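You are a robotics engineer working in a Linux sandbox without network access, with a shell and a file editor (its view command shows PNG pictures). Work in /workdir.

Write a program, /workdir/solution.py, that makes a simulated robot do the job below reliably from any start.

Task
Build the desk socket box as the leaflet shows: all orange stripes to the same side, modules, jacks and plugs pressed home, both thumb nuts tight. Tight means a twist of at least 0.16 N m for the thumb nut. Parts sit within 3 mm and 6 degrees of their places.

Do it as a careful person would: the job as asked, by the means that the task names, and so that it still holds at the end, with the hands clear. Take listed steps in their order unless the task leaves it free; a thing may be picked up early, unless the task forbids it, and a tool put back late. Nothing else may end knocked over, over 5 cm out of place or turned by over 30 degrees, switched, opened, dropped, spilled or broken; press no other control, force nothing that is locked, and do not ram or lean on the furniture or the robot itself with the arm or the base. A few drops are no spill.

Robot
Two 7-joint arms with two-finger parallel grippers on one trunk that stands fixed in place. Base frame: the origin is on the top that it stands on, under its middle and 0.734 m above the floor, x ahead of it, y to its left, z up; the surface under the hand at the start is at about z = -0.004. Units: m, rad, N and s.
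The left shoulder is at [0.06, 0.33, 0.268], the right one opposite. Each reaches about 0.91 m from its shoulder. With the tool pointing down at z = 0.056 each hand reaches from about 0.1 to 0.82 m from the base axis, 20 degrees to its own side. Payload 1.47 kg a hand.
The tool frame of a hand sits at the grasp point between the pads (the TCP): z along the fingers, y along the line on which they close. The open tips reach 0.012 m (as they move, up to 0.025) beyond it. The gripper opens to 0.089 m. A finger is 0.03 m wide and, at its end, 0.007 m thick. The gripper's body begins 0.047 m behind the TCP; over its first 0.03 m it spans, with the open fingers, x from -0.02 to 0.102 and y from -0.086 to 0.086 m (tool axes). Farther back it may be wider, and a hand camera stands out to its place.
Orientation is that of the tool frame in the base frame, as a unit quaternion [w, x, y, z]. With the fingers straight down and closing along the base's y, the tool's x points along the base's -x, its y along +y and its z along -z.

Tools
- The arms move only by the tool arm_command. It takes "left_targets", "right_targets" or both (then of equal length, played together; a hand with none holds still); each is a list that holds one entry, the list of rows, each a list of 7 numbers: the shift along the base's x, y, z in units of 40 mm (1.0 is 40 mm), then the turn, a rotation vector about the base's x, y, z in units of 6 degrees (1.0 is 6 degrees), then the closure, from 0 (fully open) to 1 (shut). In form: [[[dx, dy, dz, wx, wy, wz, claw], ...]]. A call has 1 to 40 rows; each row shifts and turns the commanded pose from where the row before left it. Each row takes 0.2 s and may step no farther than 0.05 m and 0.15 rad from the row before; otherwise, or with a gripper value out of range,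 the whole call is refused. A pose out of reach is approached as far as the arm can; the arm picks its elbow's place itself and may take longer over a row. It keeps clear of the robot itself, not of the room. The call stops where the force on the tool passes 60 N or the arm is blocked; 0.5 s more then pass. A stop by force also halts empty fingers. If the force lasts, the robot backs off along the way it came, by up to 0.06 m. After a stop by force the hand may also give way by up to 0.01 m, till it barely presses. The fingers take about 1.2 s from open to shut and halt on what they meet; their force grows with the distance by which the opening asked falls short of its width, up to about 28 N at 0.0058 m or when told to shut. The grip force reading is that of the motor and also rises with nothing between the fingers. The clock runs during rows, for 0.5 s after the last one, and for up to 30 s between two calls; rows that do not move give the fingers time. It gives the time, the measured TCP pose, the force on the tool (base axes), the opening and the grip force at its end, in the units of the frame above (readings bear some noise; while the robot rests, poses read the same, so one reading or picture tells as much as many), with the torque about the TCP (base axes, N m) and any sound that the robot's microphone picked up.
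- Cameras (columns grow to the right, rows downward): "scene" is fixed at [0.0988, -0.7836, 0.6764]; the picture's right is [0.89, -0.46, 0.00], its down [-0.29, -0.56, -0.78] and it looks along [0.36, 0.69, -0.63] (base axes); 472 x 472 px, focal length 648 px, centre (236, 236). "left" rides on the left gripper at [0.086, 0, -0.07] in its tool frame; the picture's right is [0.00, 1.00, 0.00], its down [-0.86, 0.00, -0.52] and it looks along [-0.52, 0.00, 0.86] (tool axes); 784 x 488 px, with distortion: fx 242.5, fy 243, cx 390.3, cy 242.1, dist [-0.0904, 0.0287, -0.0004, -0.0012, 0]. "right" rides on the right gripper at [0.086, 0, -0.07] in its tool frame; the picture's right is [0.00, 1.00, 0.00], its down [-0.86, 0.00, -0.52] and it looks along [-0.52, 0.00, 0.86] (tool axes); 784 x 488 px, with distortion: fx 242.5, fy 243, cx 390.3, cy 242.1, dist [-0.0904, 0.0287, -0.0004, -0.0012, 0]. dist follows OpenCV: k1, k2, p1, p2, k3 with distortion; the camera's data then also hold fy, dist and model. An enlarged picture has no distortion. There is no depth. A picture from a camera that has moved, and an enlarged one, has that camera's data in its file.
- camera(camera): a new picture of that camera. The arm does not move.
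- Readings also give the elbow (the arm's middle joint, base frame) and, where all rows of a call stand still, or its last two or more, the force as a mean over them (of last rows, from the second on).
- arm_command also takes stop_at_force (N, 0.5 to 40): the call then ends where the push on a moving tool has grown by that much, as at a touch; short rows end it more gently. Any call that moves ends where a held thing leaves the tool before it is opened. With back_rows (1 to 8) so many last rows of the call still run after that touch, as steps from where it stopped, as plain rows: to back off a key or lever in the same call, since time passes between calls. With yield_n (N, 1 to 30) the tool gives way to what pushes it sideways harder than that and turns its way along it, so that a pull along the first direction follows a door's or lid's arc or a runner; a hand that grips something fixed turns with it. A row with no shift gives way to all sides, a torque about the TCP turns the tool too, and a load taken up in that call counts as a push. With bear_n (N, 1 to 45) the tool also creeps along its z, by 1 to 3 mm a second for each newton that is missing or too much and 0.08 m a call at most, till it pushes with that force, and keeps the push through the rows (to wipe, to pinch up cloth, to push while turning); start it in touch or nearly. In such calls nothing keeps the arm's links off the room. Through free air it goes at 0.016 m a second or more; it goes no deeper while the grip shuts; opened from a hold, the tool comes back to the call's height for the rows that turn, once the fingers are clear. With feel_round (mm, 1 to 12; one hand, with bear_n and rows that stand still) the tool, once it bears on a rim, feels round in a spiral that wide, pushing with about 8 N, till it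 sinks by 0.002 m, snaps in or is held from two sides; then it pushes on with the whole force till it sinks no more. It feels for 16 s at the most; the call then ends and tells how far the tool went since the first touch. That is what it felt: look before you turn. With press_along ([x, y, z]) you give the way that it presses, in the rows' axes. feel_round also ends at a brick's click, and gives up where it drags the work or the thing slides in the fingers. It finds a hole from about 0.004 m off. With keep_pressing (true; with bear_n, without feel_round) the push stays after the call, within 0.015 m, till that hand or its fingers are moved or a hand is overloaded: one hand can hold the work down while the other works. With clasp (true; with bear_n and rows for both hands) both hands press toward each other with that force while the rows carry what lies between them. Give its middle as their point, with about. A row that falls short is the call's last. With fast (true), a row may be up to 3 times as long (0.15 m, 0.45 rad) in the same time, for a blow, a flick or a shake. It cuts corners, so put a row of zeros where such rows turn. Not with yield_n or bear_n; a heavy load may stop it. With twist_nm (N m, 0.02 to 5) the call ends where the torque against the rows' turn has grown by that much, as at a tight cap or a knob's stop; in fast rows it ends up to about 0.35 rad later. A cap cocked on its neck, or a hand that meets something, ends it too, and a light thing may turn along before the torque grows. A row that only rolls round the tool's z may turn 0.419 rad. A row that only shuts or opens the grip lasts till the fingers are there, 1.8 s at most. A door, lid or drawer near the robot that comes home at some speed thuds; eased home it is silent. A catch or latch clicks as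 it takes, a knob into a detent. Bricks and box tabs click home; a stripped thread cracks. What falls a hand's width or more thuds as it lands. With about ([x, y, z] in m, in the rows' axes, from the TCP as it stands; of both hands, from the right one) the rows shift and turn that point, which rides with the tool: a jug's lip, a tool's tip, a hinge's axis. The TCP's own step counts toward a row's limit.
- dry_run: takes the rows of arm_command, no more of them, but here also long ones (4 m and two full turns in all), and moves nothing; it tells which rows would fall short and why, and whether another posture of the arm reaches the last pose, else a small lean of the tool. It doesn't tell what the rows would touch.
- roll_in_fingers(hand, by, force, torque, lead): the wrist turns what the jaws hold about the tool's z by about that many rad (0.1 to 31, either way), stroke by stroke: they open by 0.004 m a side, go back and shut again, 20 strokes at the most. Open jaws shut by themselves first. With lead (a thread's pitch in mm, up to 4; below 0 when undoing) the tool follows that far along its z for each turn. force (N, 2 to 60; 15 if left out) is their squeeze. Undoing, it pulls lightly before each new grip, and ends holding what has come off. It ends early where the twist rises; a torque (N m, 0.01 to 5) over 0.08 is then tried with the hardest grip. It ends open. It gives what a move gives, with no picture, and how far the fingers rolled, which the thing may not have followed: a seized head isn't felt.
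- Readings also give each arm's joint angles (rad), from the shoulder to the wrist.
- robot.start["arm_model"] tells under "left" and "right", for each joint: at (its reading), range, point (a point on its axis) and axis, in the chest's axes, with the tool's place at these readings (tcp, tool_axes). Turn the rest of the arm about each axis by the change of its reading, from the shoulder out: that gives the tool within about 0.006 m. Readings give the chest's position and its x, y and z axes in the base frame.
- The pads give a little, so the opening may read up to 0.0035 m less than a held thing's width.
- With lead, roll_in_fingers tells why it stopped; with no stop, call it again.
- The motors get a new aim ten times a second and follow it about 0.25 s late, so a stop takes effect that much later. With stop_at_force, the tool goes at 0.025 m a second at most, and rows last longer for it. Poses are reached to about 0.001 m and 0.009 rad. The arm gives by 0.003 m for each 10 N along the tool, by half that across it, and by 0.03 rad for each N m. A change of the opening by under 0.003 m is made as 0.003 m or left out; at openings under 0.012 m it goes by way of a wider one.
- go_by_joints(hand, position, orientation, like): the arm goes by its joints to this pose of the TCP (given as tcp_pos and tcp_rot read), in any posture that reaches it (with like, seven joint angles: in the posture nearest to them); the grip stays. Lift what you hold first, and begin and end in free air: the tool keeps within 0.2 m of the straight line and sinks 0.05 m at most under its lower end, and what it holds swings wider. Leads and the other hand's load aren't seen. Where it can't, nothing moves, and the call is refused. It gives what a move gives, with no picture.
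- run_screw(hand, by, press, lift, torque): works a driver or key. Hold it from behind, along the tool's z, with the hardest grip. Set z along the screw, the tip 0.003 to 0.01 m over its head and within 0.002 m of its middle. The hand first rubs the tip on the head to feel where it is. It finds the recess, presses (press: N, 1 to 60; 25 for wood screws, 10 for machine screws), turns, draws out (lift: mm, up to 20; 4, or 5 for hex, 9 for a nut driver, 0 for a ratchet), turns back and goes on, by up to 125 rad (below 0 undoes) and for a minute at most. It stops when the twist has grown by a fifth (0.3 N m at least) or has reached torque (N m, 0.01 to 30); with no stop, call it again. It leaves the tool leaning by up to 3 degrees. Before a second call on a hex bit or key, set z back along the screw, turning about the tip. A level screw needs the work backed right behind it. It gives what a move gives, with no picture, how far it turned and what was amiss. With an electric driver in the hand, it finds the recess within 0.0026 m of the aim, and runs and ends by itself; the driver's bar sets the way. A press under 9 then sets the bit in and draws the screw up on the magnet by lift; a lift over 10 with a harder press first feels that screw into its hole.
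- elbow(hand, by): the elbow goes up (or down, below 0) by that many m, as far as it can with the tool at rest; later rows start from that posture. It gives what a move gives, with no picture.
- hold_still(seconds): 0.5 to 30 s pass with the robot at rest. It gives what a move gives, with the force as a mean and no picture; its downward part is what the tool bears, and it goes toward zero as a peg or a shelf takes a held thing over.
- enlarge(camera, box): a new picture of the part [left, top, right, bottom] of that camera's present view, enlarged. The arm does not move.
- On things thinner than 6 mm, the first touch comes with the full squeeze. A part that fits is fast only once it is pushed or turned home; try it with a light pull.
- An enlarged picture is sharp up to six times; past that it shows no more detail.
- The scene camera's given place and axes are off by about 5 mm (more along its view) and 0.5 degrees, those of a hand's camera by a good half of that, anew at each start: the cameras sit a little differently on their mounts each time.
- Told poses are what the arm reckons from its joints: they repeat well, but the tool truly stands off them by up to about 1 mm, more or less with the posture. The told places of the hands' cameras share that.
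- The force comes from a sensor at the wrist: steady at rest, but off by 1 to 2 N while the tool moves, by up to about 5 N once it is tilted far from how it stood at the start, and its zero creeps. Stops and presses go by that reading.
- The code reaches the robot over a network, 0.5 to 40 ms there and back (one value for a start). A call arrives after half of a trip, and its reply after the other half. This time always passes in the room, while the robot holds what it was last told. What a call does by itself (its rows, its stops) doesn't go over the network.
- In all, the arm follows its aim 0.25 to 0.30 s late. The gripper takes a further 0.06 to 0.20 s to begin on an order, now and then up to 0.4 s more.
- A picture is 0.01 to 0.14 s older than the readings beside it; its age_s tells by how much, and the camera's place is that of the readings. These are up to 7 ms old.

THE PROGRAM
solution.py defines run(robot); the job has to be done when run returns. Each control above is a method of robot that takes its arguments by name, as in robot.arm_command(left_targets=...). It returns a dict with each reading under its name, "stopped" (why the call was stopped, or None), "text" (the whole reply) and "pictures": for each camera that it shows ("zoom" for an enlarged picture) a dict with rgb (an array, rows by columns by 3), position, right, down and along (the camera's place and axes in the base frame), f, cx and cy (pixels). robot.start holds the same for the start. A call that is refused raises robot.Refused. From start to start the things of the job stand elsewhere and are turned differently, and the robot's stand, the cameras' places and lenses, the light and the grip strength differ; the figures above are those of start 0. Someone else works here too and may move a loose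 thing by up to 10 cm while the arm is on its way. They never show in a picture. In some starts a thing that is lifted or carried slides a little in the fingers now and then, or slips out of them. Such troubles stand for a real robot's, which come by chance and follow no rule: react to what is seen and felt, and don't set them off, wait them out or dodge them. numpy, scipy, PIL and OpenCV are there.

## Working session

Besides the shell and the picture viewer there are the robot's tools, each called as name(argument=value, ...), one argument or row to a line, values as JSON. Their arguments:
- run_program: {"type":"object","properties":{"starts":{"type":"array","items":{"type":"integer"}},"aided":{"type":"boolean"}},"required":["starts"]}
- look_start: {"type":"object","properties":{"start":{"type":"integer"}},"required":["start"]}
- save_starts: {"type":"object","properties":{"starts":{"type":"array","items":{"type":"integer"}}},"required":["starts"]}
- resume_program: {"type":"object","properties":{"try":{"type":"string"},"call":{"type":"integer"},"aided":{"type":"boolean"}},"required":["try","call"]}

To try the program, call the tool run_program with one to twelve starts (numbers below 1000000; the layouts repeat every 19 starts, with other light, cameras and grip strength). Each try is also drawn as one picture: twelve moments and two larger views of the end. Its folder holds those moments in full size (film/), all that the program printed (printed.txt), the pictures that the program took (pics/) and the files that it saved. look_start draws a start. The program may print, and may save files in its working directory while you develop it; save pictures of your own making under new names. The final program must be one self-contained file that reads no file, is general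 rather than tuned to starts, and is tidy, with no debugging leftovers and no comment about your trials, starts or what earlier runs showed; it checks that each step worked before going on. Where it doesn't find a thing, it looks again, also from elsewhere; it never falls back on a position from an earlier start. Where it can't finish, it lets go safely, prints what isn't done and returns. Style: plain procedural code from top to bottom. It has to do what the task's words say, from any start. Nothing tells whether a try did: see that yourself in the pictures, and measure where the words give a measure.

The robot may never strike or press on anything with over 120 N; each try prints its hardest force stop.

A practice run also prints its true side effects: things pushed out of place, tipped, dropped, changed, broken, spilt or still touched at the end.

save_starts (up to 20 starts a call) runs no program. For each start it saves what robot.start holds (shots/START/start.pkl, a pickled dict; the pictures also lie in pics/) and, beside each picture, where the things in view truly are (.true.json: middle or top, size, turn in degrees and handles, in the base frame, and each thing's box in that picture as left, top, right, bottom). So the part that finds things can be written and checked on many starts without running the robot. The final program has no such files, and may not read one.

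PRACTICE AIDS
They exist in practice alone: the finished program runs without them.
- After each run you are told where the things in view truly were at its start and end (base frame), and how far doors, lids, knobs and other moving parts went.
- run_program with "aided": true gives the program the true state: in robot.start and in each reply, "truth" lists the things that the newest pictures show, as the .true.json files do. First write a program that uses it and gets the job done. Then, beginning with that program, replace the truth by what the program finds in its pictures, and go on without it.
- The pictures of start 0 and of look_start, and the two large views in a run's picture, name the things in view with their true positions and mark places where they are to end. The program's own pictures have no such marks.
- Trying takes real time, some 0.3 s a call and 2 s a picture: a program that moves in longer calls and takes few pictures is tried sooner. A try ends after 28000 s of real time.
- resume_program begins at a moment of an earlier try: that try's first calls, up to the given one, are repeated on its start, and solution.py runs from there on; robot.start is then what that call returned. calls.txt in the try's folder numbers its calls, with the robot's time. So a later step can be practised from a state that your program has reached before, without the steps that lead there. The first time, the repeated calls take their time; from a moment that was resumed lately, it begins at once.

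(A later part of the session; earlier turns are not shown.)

View /workdir/v/a.png

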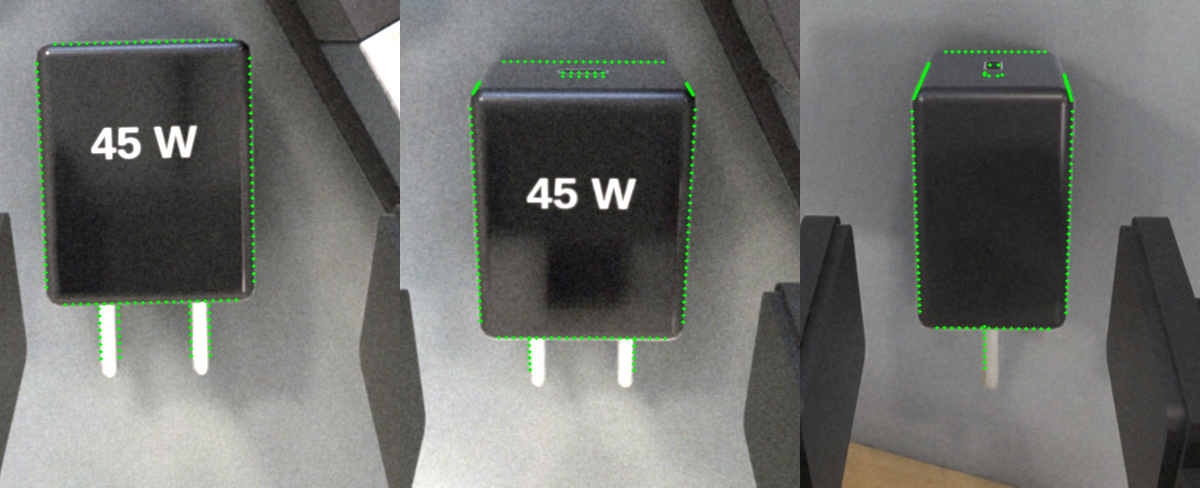

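```bash
cd /workdir; ls; wc -l src/*
```

```text
dev
pics
runs
shots
solution.py
src
start0
v
    16 src/00_head.py
    63 src/10_geometry.py
   117 src/20_build.py
   107 src/25_parts.py
   191 src/30_fit.py
    67 src/40_arm.py
   147 src/45_clear.py
   182 src/50_motion.py
   127 src/55_look.py
   362 src/60_find.py
   152 src/70_plan.py
   233 src/80_handle.py
    91 src/85_nuts.py
    82 src/87_room.py
   134 src/90_job.py
  2071 total
```

```bash
cd /workdir; cat src/00_head* src/10_geometry* src/20_build* src/25_parts*
```

```text
"""Builds the desk socket box: modules, jacks, end caps, thumb nuts and plugs, in the leaflet's order."""
import itertools

import cv2
import numpy as np
from scipy.sparse.csgraph import dijkstra
from scipy.spatial import ConvexHull
from scipy.spatial.transform import Rotation
from scipy.stats import qmc


class Record:
    """A bundle of named values."""

    def __init__(self, **values):
        vars(self).update(values)
# ---------------------------------------------------------------- poses

MM = 0.001
DEG = np.pi / 180
X, Y, Z = np.eye(3)


def unit(v):
    return v / np.maximum(np.linalg.norm(v, axis=-1, keepdims=True), 1e-12)


def turn(vector):
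    return cv2.Rodrigues(np.asarray(vector, float))[0]


def turn_between(a, b):
    """The rotation vector that takes the axes of pose a to those of pose b."""
    return Rotation.from_matrix(b[:3, :3] @ a[:3, :3].T).as_rotvec()


def pose(axes=np.eye(3), place=(0, 0, 0)):
    t = np.eye(4)
    t[:3, :3], t[:3, 3] = axes, place
    return t


def inverse(t):
    return pose(t[:3, :3].T, -t[:3, :3].T @ t[:3, 3])


def shifted(t, by):
    """A pose, or a batch of them, shifted."""
    t = np.array(t)
    t[..., :3, 3] += by
    return t


def nudged(t, step, about):
    """Pose t shifted by step[:3] and turned by step[3:] about a point."""
    r = turn(step[3:])
    return pose(r @ t[:3, :3], about + r @ (t[:3, 3] - about) + step[:3])


def apply(t, points):
    return points @ t[:3, :3].T + t[:3, 3]


def wrap(angle):
    return (angle + np.pi) % (2 * np.pi) - np.pi


def corners(lo, hi):
    return np.array(list(itertools.product(*zip(lo, hi))))


def level(t):
    """Pose t with its z axis set upright."""
    return pose(turn(np.cross(t[:3, 2], Z)) @ t[:3, :3], t[:3, 3])


def nearest_turn(axes):
    u, _, vt = np.linalg.svd(axes)
    return u @ vt
# ---------------------------------------------------------------- shapes, in millimetres

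PAINT = dict(desk=(110, 110, 110), steel=(150, 150, 150), grey=(85, 85, 88), white=(190, 190, 185), black=(38, 38, 38),
             hole=(10, 10, 10), orange=(190, 95, 35), red=(160, 48, 48), blue=(42, 70, 135), yellow=(185, 150, 35),
             green=(50, 120, 55), purple=(88, 50, 135), brass=(180, 135, 40), wood=(185, 140, 80), pin=(150, 150, 150), print=(190, 190, 185))


def contrast(inside, outside):
    """The change of colour to expect across an edge; zeros where it may go either way."""
    a, b = np.array(PAINT[inside], float), np.array(PAINT[outside], float)
    tint = (a - a.mean()) / (a.mean() + 30) - (b - b.mean()) / (b.mean() + 30)
    if np.linalg.norm(tint) > 0.25:
        return unit(tint) * 1.3
    return np.sign(a.mean() - b.mean()) * np.full(3, 0.45) * (abs(np.log(a.mean() / b.mean())) > 0.8)


def edge(a, b, n1, n2, change, bevel=0.0, printed=False, weight=1.0):
    return dict(a=np.multiply(a, MM), b=np.multiply(b, MM), n1=unit(np.array(n1, float)), n2=unit(np.array(n2, float)),
                contrast=change, bevel=bevel * MM, round=bevel >= 2, printed=printed, weight=weight)


def block(x, y, z, paint, bevel=0.0, behind="desk", weight=1.0):
    """A box from its three spans; a single number stands for a span either way from zero."""
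    lo, hi = np.array([(-s, s) if np.isscalar(s) else s for s in (x, y, z)], float).T
    edges, axes = [], np.eye(3)
    for i, s, t in itertools.product(range(3), (-1, 1), (-1, 1)):
        j, k = (i + 1) % 3, (i + 2) % 3
        if hi[i] - lo[i] > 2 * bevel + 1.5:
            at = (lo + hi) / 2 + (s * axes[j] + t * axes[k]) * (hi - lo) / 2
            half = axes[i] * ((hi[i] - lo[i]) / 2 - bevel - 0.3)
            edges.append(edge(at - half, at + half, s * axes[j], t * axes[k], contrast(paint, behind), bevel, False, weight))
    return dict(boxes=[np.array([lo, hi]) * MM], paints=[paint], edges=edges)


def outline(middle, half, z, sides):
    """Ends and outward direction of each side of a rectangle or regular polygon."""
    angles = (np.arange(sides + 1) + 0.5) * 2 * np.pi / sides
    ring = np.column_stack([np.cos(angles), np.sin(angles)]) * (np.sqrt(2) if sides == 4 else 1) * half + middle
    ring = np.column_stack([ring, np.full(sides + 1, z)])
    return [(a, b, unit(np.cross(b - a, Z))) for a, b in zip(ring, ring[1:])]


def marking(middle, half, z, paint, ground, sides=4, weight=1.0):
    edges = [edge(a, b, Z, out, contrast(paint, ground), 0, True, weight) for a, b, out in outline(middle, half, z, sides)]
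    return dict(edges=edges, patches=[(middle, np.broadcast_to(half, 2), z, paint)])


def opening(middle, half, z, chamfer, paint, ground, sides=4, weight=1.0):
    """A hole in a top face, with the outer and the inner edge of its chamfer."""
    edges = [edge(a, b, Z, out, np.zeros(3), 0, True, 0.5 * weight) for a, b, out in outline(middle, np.add(half, chamfer), z, sides)]
    edges += [edge(a, b, Z - 1.3 * out, out, contrast(paint, ground), 0, True, weight) for a, b, out in outline(middle, half, z - chamfer, sides)]
    return dict(edges=edges, patches=[(middle, np.broadcast_to(half, 2), z, paint)])


def disc(radius, z, paint, sides=12):
    edges = [edge(a, b, face, out, contrast(paint, "desk"))
             for height, face in zip(z, (-Z, Z)) for a, b, out in outline((0, 0), radius, height, sides)]
    ring = outline((0, 0), radius, z[0], sides)
    edges += [edge(b, b + Z * (z[1] - z[0]), n1, n2, contrast(paint, "desk"), weight=0.5)
              for (_, b, n1), (_, _, n2) in zip(ring, ring[1:] + ring[:1])]
    boxes = [np.array([[-a, -b, z[0]], [a, b, z[1]]]) * MM for a, b in radius * np.array([[0.87, 0.5], [0.5, 0.87]])]
    return dict(boxes=boxes, paints=[paint] * 2, edges=edges)


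def grid(lo, hi, step):
    """Points evenly spread through a box, about a step apart."""
    counts = np.maximum(1, np.round(np.subtract(hi, lo) / step)).astype(int)
    return np.array(list(itertools.product(*[a + (b - a) * (np.arange(n) + 0.5) / n for a, b, n in zip(lo, hi, counts)])))


def skin_of(boxes, paints, patches, step):
    """Points on a shape's surface, with their normals, paints and weights; printed patches count extra."""
    skin = []
    for box, paint in zip(boxes, paints):
        for axis, end in itertools.product(range(3), (0, 1)):
            face, normal = box.copy(), np.eye(3)[axis] * (2 * end - 1)
            face[:, axis] = box[end, axis]
            points = grid(*face, step)
            area = np.prod(np.delete(box[1] - box[0], axis)) / len(points)
            for p in points:
                covered = ((p + 1e-4 * normal > boxes[:, 0]) & (p + 1e-4 * normal < boxes[:, 1])).all(1).any()
                printed = any((np.abs(p / MM - (*middle, z)) < (*(half + 1), 0.1)).all() for middle, half, z, _ in patches)
                if not covered and not printed and paint != "pin":
                    skin.append((p, normal, list(PAINT).index(paint), area))
    for middle, half, z, paint in patches:
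        points = grid((*(middle - 0.8 * half), z), (*(middle + 0.8 * half), z), step / MM) * MM
        skin += [(p, Z, list(PAINT).index(paint), 3 * np.prod(2 * half * MM) / len(points)) for p in points]
    return dict(zip(("points", "normals", "paints", "areas"), map(np.array, zip(*skin))))


def bulk_of(boxes):
    return np.average(boxes.mean(1), 0, np.prod(boxes[:, 1] - boxes[:, 0], 1))


def rests_of(boxes):
    """The poses in which a solid of these boxes lies steadily on a level top at height zero."""
    faces = np.unique(ConvexHull(np.vstack([corners(*box) for box in boxes])).equations.round(6), axis=0)
    centre, rests = bulk_of(boxes), []
    for normal, offset in zip(faces[:, :3], faces[:, 3]):
        sideways = unit(np.cross(normal, X if abs(normal[0]) < 0.8 else Y))
        axes = np.array([np.cross(sideways, -normal), sideways, -normal])
        feet = centre - (normal @ centre + offset) * normal + 1.2 * MM * np.vstack([axes[:2], -axes[:2]])
        if (feet @ faces[:, :3].T + faces[:, 3]).max() < 1e-5 and -offset - normal @ centre < 0.03:
            rests.append(pose(axes, (0, 0, -offset)))
    return sorted(rests, key=lambda t: -t[2, 2])


def edge_table(edges):
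    return {key: np.array([e[key] for e in edges]) for key in edges[0]}


def shape_of(spacing, *pieces):
    boxes, paints, patches, edges = ([v for piece in pieces for v in piece.get(key, [])] for key in ("boxes", "paints", "patches", "edges"))
    boxes = np.array(boxes)
    lo, hi = boxes[:, 0].min(0), boxes[:, 1].max(0)
    return dict(edges=edge_table(edges), boxes=boxes, spacing=spacing * MM, lo=lo, hi=hi, middle=bulk_of(boxes),
                skin=skin_of(boxes, paints, patches, 2 * spacing * MM), sketch=skin_of(boxes, paints, patches, 3.5 * spacing * MM), rests=rests_of(boxes))
# ---------------------------------------------------------------- the kit

PITCH, DECK, FLOOR, STUD = 48.0, 45.5, 5.0, 158.6  # housing: bay to bay, top face, top of the foot plate, middle to stud
LEAFLET_LEAN = 30 * DEG


def module_shape(paint, *face):
    return shape_of(4, block(20.3, 20.3, (0, 24), "black", 0.3, weight=0.7), block(22.5, 22.5, (24, 32), paint, 0.8),
                    marking((0, -19.2), (20, 2), 32, "orange", paint, weight=1.5), *face)


def socket_shape(paint):
    return module_shape(paint, *[opening((x, 2), 2.3, 32, 1.1, "hole", paint, 8) for x in (-9.5, 9.5)])


def outlet_shape(paint):
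    return module_shape(paint, *[opening((x, 2), (7.5, 8.3), 32, 1, "hole", paint) for x in (-10.5, 10.5)])


def jack_shape(paint):
    return shape_of(2, block(7.3, 8.1, (0, 15), paint, 0.4), block(8.5, 9.5, (15, 24), paint, 0.7))


def plug_shape(paint, x, y, top, port, port_paint, pin_paint):
    pins = [block((p - 2, p + 2), 2, (0, 20), pin_paint, 2, weight=1.5) for p in (-9.5, 9.5)]
    return shape_of(3, block(x, y, (19, top), paint, 2.5), *pins, dict(edges=marking((0, 0), port, top, port_paint, paint, weight=2)["edges"]))


def light_shape():
    """The stick light, whose rounded sides make it look slimmer than it is."""
    body = dict(block(10, 5, (12, 46), "green"), edges=block(10.1, 4.5, (11.6, 46), "green", 0.7)["edges"])
    return shape_of(2, body, block(7.3, 3.5, (45, 48), "pin", 0.8, "green"), block(6, 2.25, (0, 12), "pin"))


def housing_shape():
    bays = [opening(((i - 2.5) * PITCH, 0), 20.85, DECK, 1.45, "steel", "steel", weight=0.7) for i in range(6)]
    studs = [block((x - 3, x + 3), 3, (FLOOR, 54), "steel", 3, "grey", 0.4) for x in (-STUD, STUD)]
    return shape_of(8, block(186, 38, (0, FLOOR), "black", weight=0.7), block(148.1, 32.9, (FLOOR, DECK), "steel", 0.4, weight=0.7),
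                    marking((0, -28.5), (145.1, 2.5), DECK, "orange", "steel", weight=1.5), *bays, *studs)


def leaflet_shape():
    rules = [edge((x, 0, 12), (x, 0, 265), -Y, X, np.zeros(3), 0, True, 0.5) for x in (-101, 0, 101)]
    return shape_of(20, block(211, (0, 3), (1, 302), "print"), dict(edges=rules))


SHAPES = {
    "housing": housing_shape(),
    "leaflet": leaflet_shape(),
    "stand": shape_of(6, block(95, 25, (0, 27), "wood")),
    "switch module": module_shape("white", block(9, (-9, 16), (32, 34.8), "red", 0.8, "white")),
    "white socket module": socket_shape("white"),
    "red socket module": socket_shape("red"),
    "charging module": module_shape("black", opening((0, 8), (6.25, 2.55), 32, 1, "hole", "black"), opening((0, -4), (4.3, 1.55), 32, 1, "hole", "black")),
    "data module": outlet_shape("grey"),
    "phone module": outlet_shape("blue"),
    **{paint + " jack": jack_shape(paint) for paint in ("yellow", "green", "purple", "red")},
    "end cap": shape_of(4, block((-9.9, 23.9), 32.9, (0, 40), "black", 0.3), marking((0, 0), 3.5, 40, "hole", "black", 12, 2)),
    "thumb nut": shape_of(3, disc(12.5, (6, 14), "brass"), disc(6.5, (0, 6), "brass"), marking((0, 0), 3.4, 14, "hole", "brass", 12)),
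    "charger": plug_shape("white", 18, 13, 61, (4.3, 1.55), "hole", "pin"),
    "adaptor": plug_shape("black", 20, 15, 69, (4.6, 1.8), "white", "grey"),
    "stick light": light_shape(),
}


def kind(paints, lies, grip, turns, entry, proud, guided):
    """How a part shows and usually lies, the box to hold it by, in how many turns it is the same,
    and how far above its seat it enters, is best let go, and may be let go."""
    return Record(paints=paints, lies=lies, grip=grip, turns=turns, entry=entry * MM, proud=proud * MM, guided=guided * MM, grasps=None)


MODULES = {"switch module": "white", "white socket module": "white", "red socket module": "red",
           "charging module": "black", "data module": "black", "phone module": "blue"}
JACKS = ("yellow jack", "green jack", "purple jack", "red jack")
KINDS = {
    **{name: kind((paint, "orange", "black"), Z, 1, 1, 24, 6, 15) for name, paint in MODULES.items()},
    **{name: kind(name.split()[:1], X, 1, 2, 15, 6, 10) for name in JACKS},
    "end cap": kind(("black",), Z, 0, 1, 49, 0, 1.5),
    "thumb nut": kind(("yellow",), Z, 0, 12, 9, 5.5, 7.7),
    "charger": kind(("white",), Y, 0, 2, 19, 8, 13),
    "adaptor": kind(("black",), Y, 0, 2, 19, 8, 13),
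    "stick light": kind(("green",), Y, 0, 2, 10, -4, 7),
}


def in_bay(bay, x, y, z):
    """A place on a seated module, in the housing's frame."""
    return pose(place=np.array([(bay - 2.5) * PITCH + x, y, DECK - 24 + z]) * MM)


def on_stud(end, z):
    return pose(turn(Z * np.pi * (end < 0)).round(), np.array([end * STUD, 0, z]) * MM)


# the leaflet's steps: what goes where, in the frame of the housing, whose stripe is at -y like those of the modules
STEPS = [
    [(name, in_bay(bay, 0, 0, 0)) for bay, name in enumerate(MODULES)],
    [(name, in_bay(4 + i // 2, 21 * (i % 2) - 10.5, 2, 17)) for i, name in enumerate(JACKS)],
    [("end cap", on_stud(end, FLOOR)) for end in (-1, 1)],
    [("thumb nut", on_stud(end, FLOOR + 40)) for end in (-1, 1)],
    [("charger", in_bay(1, 0, 2, 13)), ("adaptor", in_bay(2, 0, 2, 13)), ("stick light", in_bay(3, 0, 8, 22))],
]


def new_thing(name, margin):
    return Record(name=name, shape=SHAPES[name], kind=KINDS.get(name), pose=None, rating=0.0, margin=margin, seated=False, home=False, seat=None,
                  last_seen=None, setbacks=0)
```

```bash
cd /workdir; cat src/30_fit* src/40_arm* src/45_clear*
```

```text
# ---------------------------------------------------------------- fitting a shape to a picture

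def camera_pose(picture):
    return pose(nearest_turn(np.transpose([picture["right"], picture["down"], picture["along"]])), picture["position"])


def make_view(picture, camera):
    """An enlarged picture, balanced so that the grey desk top is neutral, with its camera."""
    rgb = np.asarray(picture["rgb"], np.float32)
    few = rgb[::6, ::6].reshape(-1, 3)
    tint = np.log((few + 4) / (few.mean(1, keepdims=True) + 4))
    plain = (np.abs(tint).max(1) < 0.2) & (few.mean(1) > 35) & (few.max(1) < 250)
    if plain.mean() > 0.1:
        rgb = rgb * np.exp(-np.median(tint[plain], 0)).astype(np.float32)
    levels = [cv2.GaussianBlur(rgb, (0, 0), 0.7)]
    for _ in range(3):
        levels.append(cv2.pyrDown(levels[-1]))
    return dict(levels=levels, camera=camera, f=float(picture["f"]), size=np.array(rgb.shape[1::-1]),
                centre=np.array([picture["cx"], picture["cy"]]) - 0.5, screens=[], frames=np.zeros((0, 2, 2)))


def project(view, points):
    c = apply(inverse(view["camera"]), points)
    return c[..., :2] / np.maximum(c[..., 2:], 0.01) * view["f"] + view["centre"]


def onto_level(view, pixels, z):
    """Where the rays of these pixels meet the level plane at height z."""
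    rays = np.concatenate([(pixels - view["centre"]) / view["f"], np.ones_like(pixels[..., :1])], -1)
    rays = rays @ view["camera"][:3, :3].T
    eye = view["camera"][:3, 3]
    return eye + rays * (z - eye[2]) / np.minimum(rays[..., 2:], -0.05)


def colours_at(view, pixels, level=0):
    at = (pixels / 2 ** level).astype(np.float32).reshape(len(pixels), -1, 2)
    found = cv2.remap(view["levels"][level], at, None, cv2.INTER_LINEAR, borderMode=cv2.BORDER_REPLICATE)
    return found.reshape(pixels.shape[:-1] + (3,))


def hidden(points, eye, t, boxes, grow):
    """Which points are hidden from the eye by the boxes of a shape at pose t."""
    back = inverse(t)
    start, towards = apply(back, points), apply(back, eye) - apply(back, points)
    length = np.linalg.norm(towards, axis=1, keepdims=True)
    rate = length / np.where(np.abs(towards) < 1e-9, 1e-9, towards)
    a = (boxes[None, :, 0] - grow - start[:, None]) * rate[:, None]
    b = (boxes[None, :, 1] + grow - start[:, None]) * rate[:, None]
    enter, leave = np.minimum(a, b).max(2), np.maximum(a, b).min(2)
    return ((leave > np.maximum(enter, 2.5 * MM if grow < 0 else 0)) & (enter < length)).any(1)


def set_screens(view, screens):
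    """Tells the view which boxes, each with its pose, may hide things, and notes where they are in the picture."""
    ends = np.array([apply(t, corners(box[0] - 3 * MM, box[1] + 3 * MM)) for t, box in screens])
    ahead = apply(inverse(view["camera"]), ends)[..., 2] > 0.01
    pixels = project(view, ends)
    view.update(screens=screens, frames=np.stack([pixels.min(1), pixels.max(1)], 1))
    view["frames"][~ahead.all(1)] = (0, 0), view["size"]
    view["frames"][~ahead.any(1)] = -np.inf


def unscreened(view, points, grow=0.5 * MM):
    """Which points lie in the picture with nothing known before them."""
    pixels, frames = project(view, points), view["frames"]
    good = ((pixels > 3) & (pixels < view["size"] - 4)).all(1)
    for i in np.nonzero(((frames[:, 0] < pixels.max(0)) & (frames[:, 1] > pixels.min(0))).all(1))[0]:
        near = good & ((pixels > frames[i, 0]) & (pixels < frames[i, 1])).all(1)
        if near.any():
            good[near] = ~hidden(points[near], view["camera"][:3, 3], view["screens"][i][0], view["screens"][i][1][None], grow)
    return good


def visible_points(view, shape, t, points):
    return unscreened(view, points) & ~hidden(points, view["camera"][:3, 3], t, shape["boxes"], -0.4 * MM)


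def edge_samples(view, shape, t, about, spacing):
    """Points on the visible edges, with their outward normals and their rates of motion along these."""
    e, eye, r = shape["edges"], view["camera"][:3, 3], t[:3, :3]
    count = np.maximum(1, np.round(np.linalg.norm(e["b"] - e["a"], axis=1) / spacing)).astype(int)
    k = np.repeat(np.arange(len(count)), count)
    s = (np.arange(len(k)) - np.repeat(np.cumsum(count) - count, count) + 0.5) / count[k]
    points = apply(t, e["a"][k] + (e["b"] - e["a"])[k] * s[:, None])
    along, n1, n2 = unit(e["b"] - e["a"])[k] @ r.T, e["n1"][k] @ r.T, e["n2"][k] @ r.T
    ray = unit(eye - points)
    f1, f2, printed = (n1 * ray).sum(1), (n2 * ray).sum(1), e["printed"][k]
    crease = (np.minimum(f1, f2) > 0) & ~printed
    side = unit(np.cross(ray, along))
    side *= np.where((side * np.where(printed[:, None], n2, n1 + n2)).sum(1) < 0, -1, 1)[:, None]
    good = np.where(printed, f1 > 0.15, np.where(crease, (np.minimum(f1, f2) > 0.2) & ~e["round"][k], np.maximum(f1, f2) > 0.05))
    good &= (np.abs((ray * along).sum(1)) < 0.97) & visible_points(view, shape, t, points)
    points = points + e["bevel"][k, None] * (np.where(crease[:, None], unit(n1 + n2), side) - n1 - n2)
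    points, along, side, crease, k, s = (v[good] for v in (points, along, side, crease, k, s))
    pixels = project(view, points)
    tangent = unit(project(view, points + 1e-4 * along) - pixels)
    normal = tangent[:, ::-1] * [-1, 1]
    rate = ((project(view, points + 1e-4 * side) - pixels) * normal).sum(1, keepdims=True) / 1e-4
    pull = side * np.abs(rate)
    return dict(pixels=pixels, tangent=tangent, normal=normal * np.sign(rate), scale=np.abs(rate[:, 0]),
                rates=np.hstack([pull, np.cross(points - about, pull)]), points=points, edge=k, at=s,
                contrast=e["contrast"][k] * ~crease[:, None], weight=e["weight"][k] * np.where(crease, 0.5, 1))


def edge_strength(view, samples, reach, step, spacing):
    """How much the picture looks like each edge, at steps along its normal; from 0 to 1."""
    level = int(np.clip(np.floor(np.log2(max(step, 1)) + 0.3), 0, 3))
    offsets = np.arange(-reach - 1, reach + 2) * step
    width = np.minimum(samples["scale"] * spacing * 0.3, 6 * step)[:, None, None]
    line = samples["pixels"][:, None] + offsets[None, :, None] * samples["normal"][:, None]
    rgb = sum(colours_at(view, line + j * width * samples["tangent"][:, None], level) for j in (-1, 0, 1)) / 3
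    light = cv2.blur(rgb.mean(2), (7, 1))[:, 1:-1, None] + 15
    slope = (rgb[:, :-2] - rgb[:, 2:]) / light
    signed, size = np.maximum((slope * samples["contrast"][:, None]).sum(2), 0), 0.7 * np.linalg.norm(slope, axis=2)
    strength = np.where(samples["contrast"].any(1)[:, None], np.sqrt(signed * np.maximum(signed, np.minimum(size, 4 * signed))), size)
    return strength / (strength + 0.15)


def search_pose(view, shape, t, about, span, spacing, tries):
    """The best of many poses within span (three shifts, three turns) of t, and its score."""
    samples = edge_samples(view, shape, t, about, spacing)
    if len(samples["pixels"]) < 6:
        return t, 0.0
    steps = SPREAD[:tries] * span
    moves = steps @ samples["rates"].T
    step = max(1.0, np.percentile(np.abs(moves[:50]), 80) / 5)
    reach = int(np.abs(moves).max() / step) + 2
    strength = edge_strength(view, samples, reach, step, spacing).astype(np.float32)
    strength = cv2.GaussianBlur(strength, (5, 1), 0.8) - 0.5 * cv2.blur(strength, (13, 1))
    found = strength[np.arange(len(strength)), np.rint(moves / step).astype(int) + reach]
    scores = found @ samples["weight"] / samples["weight"].sum() - 0.01 * (SPREAD[:tries] ** 2).mean(1)
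    best = int(np.argmax(scores))
    return nudged(t, steps[best], about), float(scores[best])


def edge_offsets(view, samples, gate, spacing):
    """How far, in pixels, the nearest fitting edge of the picture lies from each sample, and its strength."""
    gate = max(2.0, gate * np.median(samples["scale"]))
    reach = int(gate) + 2
    strength = edge_strength(view, samples, reach, 1.0, spacing)
    offsets = np.arange(1 - reach, reach)
    before, middle, after = strength[:, :-2], strength[:, 1:-1], strength[:, 2:]
    peaks = middle * ((middle >= before) & (middle > after)) * np.exp(-(offsets / gate) ** 2)
    i, j = np.arange(len(peaks)), peaks.argmax(1)
    a, b, c = (v[i, j] / (1.001 - v[i, j]) for v in (before, middle, after))
    return offsets[j] + np.clip(0.5 * (a - c) / np.minimum(a - 2 * b + c, -1e-6), -0.5, 0.5), middle[i, j] * (peaks[i, j] > 0)


def polish_pose(views, shapes, t, about, sigma, prior, spacing, gates):
    """Least squares on the edges in all views, held to the prior pose by sigma; also the share of edges met."""
    share = 0.0
    for gate in gates:
        rates, offsets, weights, total = [], [], [], 0.0
        for view, shape in zip(views, shapes):
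            samples = edge_samples(view, shape, t, apply(t, about), spacing)
            if len(samples["pixels"]) < 4:
                continue
            offset, strength = edge_offsets(view, samples, gate, spacing)
            noise = np.maximum(0.4 * gate * samples["scale"], 0.8)
            rates.append(samples["rates"] / noise[:, None])
            offsets.append(offset / noise)
            weights.append(samples["weight"] * np.clip((strength - 0.08) / 0.3, 0, 1))
            total += samples["weight"].sum()
        if not rates:
            return t, 0.0
        rates, offsets, weights = np.vstack(rates), np.concatenate(offsets), np.concatenate(weights)
        away = np.concatenate([apply(t, about) - apply(prior, about), turn_between(prior, t)])
        step = np.zeros(6)
        for _ in range(4):
            w = weights / (1 + (offsets - rates @ step) ** 2) ** 1.5
            step = np.linalg.solve(rates.T * w @ rates + np.diag(sigma ** -2.0), rates.T * w @ offsets - away / sigma ** 2)
        share = float(weights @ (np.abs(offsets - rates @ step) < 1.6) / total)
        t = nudged(t, step, apply(t, about))
    return t, share


def fit_pose(view, shape, guess, span, sigma=None):
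    """The pose of a shape within about span of the guess, and the share of its edges that were found."""
    span = np.asarray(span, float)
    sigma = np.maximum(span if sigma is None else np.asarray(sigma, float), 1e-5)
    t, about, spacing = guess, shape["middle"], shape["spacing"]
    pixel = np.linalg.norm(apply(t, about) - view["camera"][:3, 3]) / view["f"]
    while True:
        t, _ = search_pose(view, shape, t, apply(t, about), span, 1.5 * spacing, 2500)
        if span[:3].max() < max(1.6 * MM, 4 * pixel):
            break
        span = span * 0.4
    return polish_pose([view], [shape], t, about, sigma, guess, spacing, (0.7 * MM, 0.5 * MM, 0.35 * MM))


SPREAD = np.vstack([np.zeros(6), 2 * qmc.Halton(6, seed=0).random(4000) - 1])
# ---------------------------------------------------------------- the arms

WIDEST = 0.0888
SOLVED = [0, 1, 3, 4, 5, 6]  # the third joint is left as it is; at zero it keeps the elbow up


def new_arm(start, hand):
    model = start["arm_model"][hand]
    chest = pose(np.transpose(start["chest axes"]), start["chest position"])
    axis, point = unit(np.array(model["axis"]) @ chest[:3, :3].T), apply(chest, np.array(model["point"]))
    twist = np.zeros((7, 4, 4))
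    twist[:, :3, :3] = np.cross(np.eye(3), axis[:, None])
    twist[:, :3, 3] = np.cross(point, axis)
    bones = [(2, point[1], point[3], 0.085), (3, point[3], point[4], 0.06), (5, point[5], point[6], 0.06),
             (4, point[5] - 0.05 * axis[5], point[5] + 0.05 * axis[5], 0.06)]
    balls = [(link, a + (b - a) * s, radius) for link, a, b, radius in bones for s in np.linspace(0, 1, 6)]
    return Record(hand=hand, side=np.sign(point[0, 1]), at=np.array(model["at"]), range=np.array(model["range"]),
                  axis=axis, point=point, twist=twist, shoulder=point[1], balls=[np.array(v) for v in zip(*balls)],
                  model_tool=chest @ pose(nearest_turn(np.transpose(model["tool_axes"])), model["tcp"]),
                  opening=WIDEST, held=None, failed=[])


def joint_frames(arm, q):
    """How each link has moved from the model's posture, for a batch of joint angles."""
    angle = (q - arm.at)[..., None, None]
    frames = np.eye(4) + np.sin(angle) * arm.twist + (1 - np.cos(angle)) * (arm.twist @ arm.twist)
    for i in range(1, 7):
        frames[:, i] = frames[:, i - 1] @ frames[:, i]
    return frames


def tools_at(arm, q):
    return joint_frames(arm, q)[:, -1] @ arm.model_tool


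def joints_for(arm, targets, seed=None):
    """Joint angles for a batch of tool poses, and how far each stays from a limit; below zero is out of reach."""
    q = np.tile([0, 0.2, 0, 2.2, 0, 0.74, 0], (len(targets), 1))
    if seed is None:
        wrist = targets[:, :3, 3] - 0.25 * targets[:, :3, 2] - arm.shoulder
        q[:, 0] = np.arctan2(wrist[:, 1], wrist[:, 0]) * np.sign(arm.axis[0, 2])
        rest = tools_at(arm, q)[:, :3, :3].transpose(0, 2, 1) @ targets[:, :3, :3]
        roll = np.arctan2(rest[:, 1, 0] - rest[:, 0, 1], rest[:, 0, 0] + rest[:, 1, 1])
        q[:, 6] = roll * np.sign(arm.axis[6] @ arm.model_tool[:3, 2])
    else:
        q[:] = seed
    live, miss, agility = np.arange(len(q)), np.ones(len(q)), np.zeros(len(q))
    for left in range(15, -1, -1):
        frames = joint_frames(arm, q[live])
        tool = frames[:, -1] @ arm.model_tool
        axes = (frames[..., :3, :3] @ arm.axis[..., None])[..., 0]
        points = (frames[..., :3, :3] @ arm.point[..., None])[..., 0] + frames[..., :3, 3]
        rates = np.concatenate([np.cross(axes, tool[:, None, :3, 3] - points), 0.3 * axes], 2)[:, SOLVED]
        twist = 0.5 * np.cross(tool[:, :3, :3], targets[live, :3, :3], axis=1).sum(2)
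        error = np.hstack([targets[live, :3, 3] - tool[:, :3, 3], 0.3 * twist])
        size = np.linalg.norm(error, axis=1)
        normal = rates @ rates.transpose(0, 2, 1)
        q[np.ix_(live, SOLVED)] += np.linalg.solve(normal + (1e-4 + 0.1 * size)[:, None, None] * np.eye(6), rates @ error[..., None])[..., 0]
        done = (size < 0.2 * MM) | (size > 0.97 * miss[live]) & (left < 11) | (left == 0)
        miss[live], agility[live[done]] = size, np.sqrt(np.maximum(np.linalg.eigvalsh(normal[done])[:, 0], 0))
        live = live[~done]
        if not len(live):
            break
    if seed is None:
        q[:, 6] = wrap(q[:, 6])
    slack = np.minimum(q - arm.range[:, 0], arm.range[:, 1] - q).min(1)
    return q, np.where(miss < 1 * MM, np.minimum(slack, 12 * agility), -1.0)
# ---------------------------------------------------------------- keeping clear

def tip_of(opening):
    """How far the finger tips reach beyond the TCP."""
    return np.sqrt(0.055 ** 2 - (opening / 2 - 0.00895) ** 2) - 0.03004


def hand_balls(opening):
    """Middles and radii of balls that cover a hand, in its tool frame."""
    tip, half = tip_of(opening) / MM, opening / 2 / MM
    side = [(x, half + 3.5, tip - z, 3.5) for x in np.linspace(-12.5, 12.5, 7) for z in (3.5, 8)]
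    side += [(x, half + 6.5, tip - z, 6.5) for x in (-9.5, 0, 9.5) for z in (16.5, 24, 32, 40)]
    side += [(0, half + 12, tip - 47, 13), (0, half + 26, tip - 61, 15), (0, half / 2 + 30.5, tip / 2 - 76, 15)]
    side += [(2, 28, -71, 24), (0, 17, -105, 36), (-38, 10, -95, 20)]
    middle = [(2, 0, -71, 24), (88, 0, -78, 21), (66, 0, -95, 13), (46, 0, -108, 14), (0, 0, -140, 42), (0, 0, -175, 43)]
    balls = np.vstack([side, np.multiply(side, (1, -1, 1, 1)), middle]) * MM
    return balls[:, :3], balls[:, 3]


def hand_screens(opening):
    """Boxes of the fingers and the gripper's body, which hide things from its camera."""
    tip, half = tip_of(opening), opening / 2
    side = np.array([[(-0.016, half, tip - 0.012), (0.016, half + 0.007, tip)],
                     [(-0.016, half, tip - 0.045), (0.016, half + 0.013, tip - 0.010)],
                     [(-0.016, half + 0.003, tip - 0.080), (0.016, half + 0.040, tip - 0.040)]])
    return np.vstack([side, np.sort(side * (1, -1, 1), 1), [[(-0.025, -0.055, -0.09), (0.027, 0.055, -0.046)]]])


def link_balls(arm, q):
    link, middle, radius = arm.balls
    frames = joint_frames(arm, q)[:, link]
    return np.einsum("nbij,bj->nbi", frames[..., :3, :3], middle) + frames[..., :3, 3], radius


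def box_at(place, half):
    return np.array([np.subtract(place, half), np.add(place, half)])


def fixtures():
    """The robot's own mast and the feet of its arms: pose, box and the margin round it."""
    mast = pose(turn(-Y * 0.24), (0, 0, 0.1))
    feet = [(np.eye(4), box_at((0.052, y, -0.01), (0.087, 0.065, 0.01)), 3 * MM) for y in (-0.33, 0.33)]
    return feet + [(np.eye(4), box_at((0, 0, 0), (0.005, 0.005, 0.02)), 0.052), (mast, box_at((0, 0, 0.4), (0, 0, 0.4)), 0.035),
                   (np.eye(4), box_at((-0.02, 0, 0.088), (0.1, 0.027, 0.014)), 7 * MM)]


def solids(cell, *ignore):
    """What stands on the desk, as pose, box and the margin round it."""
    found = fixtures() + [(np.eye(4), box_at(arm.shoulder * (1, 1, 0.5), (0, 0, 0.17)), 0.065) for arm in cell.arms]
    for thing in cell.things:
        if thing.pose is not None and thing not in ignore:
            found += [(thing.pose, box, 0.5 * MM if thing.seated else thing.margin) for box in thing.shape["boxes"]]
    return found


def backdrop(cell):
    """The leaflet's prop and the wall behind it; till the leaflet is found, wherever they might be."""
    leaflets = [cell.leaflet.pose]
    if cell.leaflet.pose is None:
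        leaflets = [pose(turn(Z * (yaw - np.pi / 2))) @ pose(turn(-X * LEAFLET_LEAN), (0, 0.46, 0)) for yaw in (-0.25, 0.25)]
    props = [(t, box_at((0, 0.09, 0.15), (0.2 * len(leaflets), 0.08, 0.14)), 7 * MM) for t in leaflets]
    return props + [(t @ pose(turn(X * LEAFLET_LEAN)), box_at((0, 1.19, 0), (2, 1, 2)), 0.0) for t in leaflets]


def obstacles(cell, *ignore):
    return solids(cell, *ignore) + backdrop(cell)


def desk_top(cell, margin):
    return np.eye(4), box_at((0, 0, cell.desk - 1), (2, 2, 1)), margin


def arm_solids(arm, q):
    """The room that the robot keeps free round an arm."""
    links, radii = link_balls(arm, q[None])
    hand = [(apply(tools_at(arm, q[None])[0], np.array([0.02, 0, z])), 0.1) for z in (-0.05, -0.15)]
    upper = [(middle, 0.13) for middle in links[0, :6:2]]
    return [(np.eye(4), box_at(middle, 0), radius + 0.04) for middle, radius in [*zip(links[0], radii), *hand, *upper]]


def other_of(cell, arm):
    return cell.arms[cell.arms[0] is arm]


def parking_spots(arm):
    return np.array([pose(turn(Z * yaw) @ DOWN, (0.22, 0.63 * arm.side, 0.3)) for yaw in np.arange(0, 360, 30) * DEG])


def parked_solids(arm):
    return arm_solids(arm, joints_for(arm, parking_spots(arm)[:1])[0][0])


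def gaps(tools, middles, radii, boxes, most=0.02):
    """For a body of balls at each of a batch of poses, the least gap to the boxes, up to the most that matters."""
    balls = (tools[:, :3].transpose(1, 0, 2).reshape(-1, 4) @ np.vstack([middles.T, np.ones(len(middles))])).astype(np.float32)
    return ball_gaps(balls.reshape(3, len(tools), len(middles)), np.broadcast_to(radii, len(middles)).astype(np.float32), boxes, most)


def ball_gaps(balls, radii, boxes, most):
    least = np.full(balls.shape[1], most)
    lo, hi = (balls - radii).min(2), (balls + radii).max(2)
    for t, box, margin in boxes:
        middle, half = apply(t, (box[0] + box[1]) / 2)[:, None], (box[1] - box[0])[:, None] / 2
        extent = np.abs(t[:3, :3]) @ half + margin + most
        near = ((lo < middle + extent) & (hi > middle - extent)).all(0)
        if near.any():
            local = t[:3, :3].T.astype(np.float32) @ (balls[:, near].reshape(3, -1) - middle.astype(np.float32))
            out = np.abs(local) - half.astype(np.float32)
            gap = np.sqrt((np.maximum(out, 0) ** 2).sum(0)) + np.minimum(out.max(0), 0)
            least[near] = np.minimum(least[near], (gap.reshape(-1, len(radii)) - radii).min(1) - margin)
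    return least


def room_at(points, boxes, most=0.02):
    return ball_gaps(points.T[..., None], np.zeros(1), boxes, most)


def spread_over(poses, points):
    return points @ poses[:, :3, :3].transpose(0, 2, 1) + poses[:, None, :3, 3]


def hand_gaps(tools, opening, boxes, most=0.02):
    middles, radii = hand_balls(opening)
    return np.minimum(*[gaps(tools, middles[part], radii[part], boxes, most) for part in (radii < 0.01, radii > 0.01)])


def arm_gaps(arm, q, boxes):
    """The gaps of the wrist and the forearm's end; the rest of the arm can't meet anything."""
    middles, radii = link_balls(arm, q)
    return ball_gaps(middles[:, 10:].transpose(2, 0, 1), radii[10:], boxes, 0.05)


def hull_points(shape):
    return np.vstack([corners(*box) for box in shape["boxes"]])


def bottom_of(shape, t):
    return apply(t, hull_points(shape))[:, 2].min()


def top_of(shape, t):
    return apply(t, hull_points(shape))[:, 2].max()


def load_gaps(tools, shape, in_hand, boxes):
    hull = np.vstack([list(itertools.product(*np.linspace(*box, 3).T)) for box in shape["boxes"]])
    return gaps(tools, apply(in_hand, hull), 0, boxes)
```

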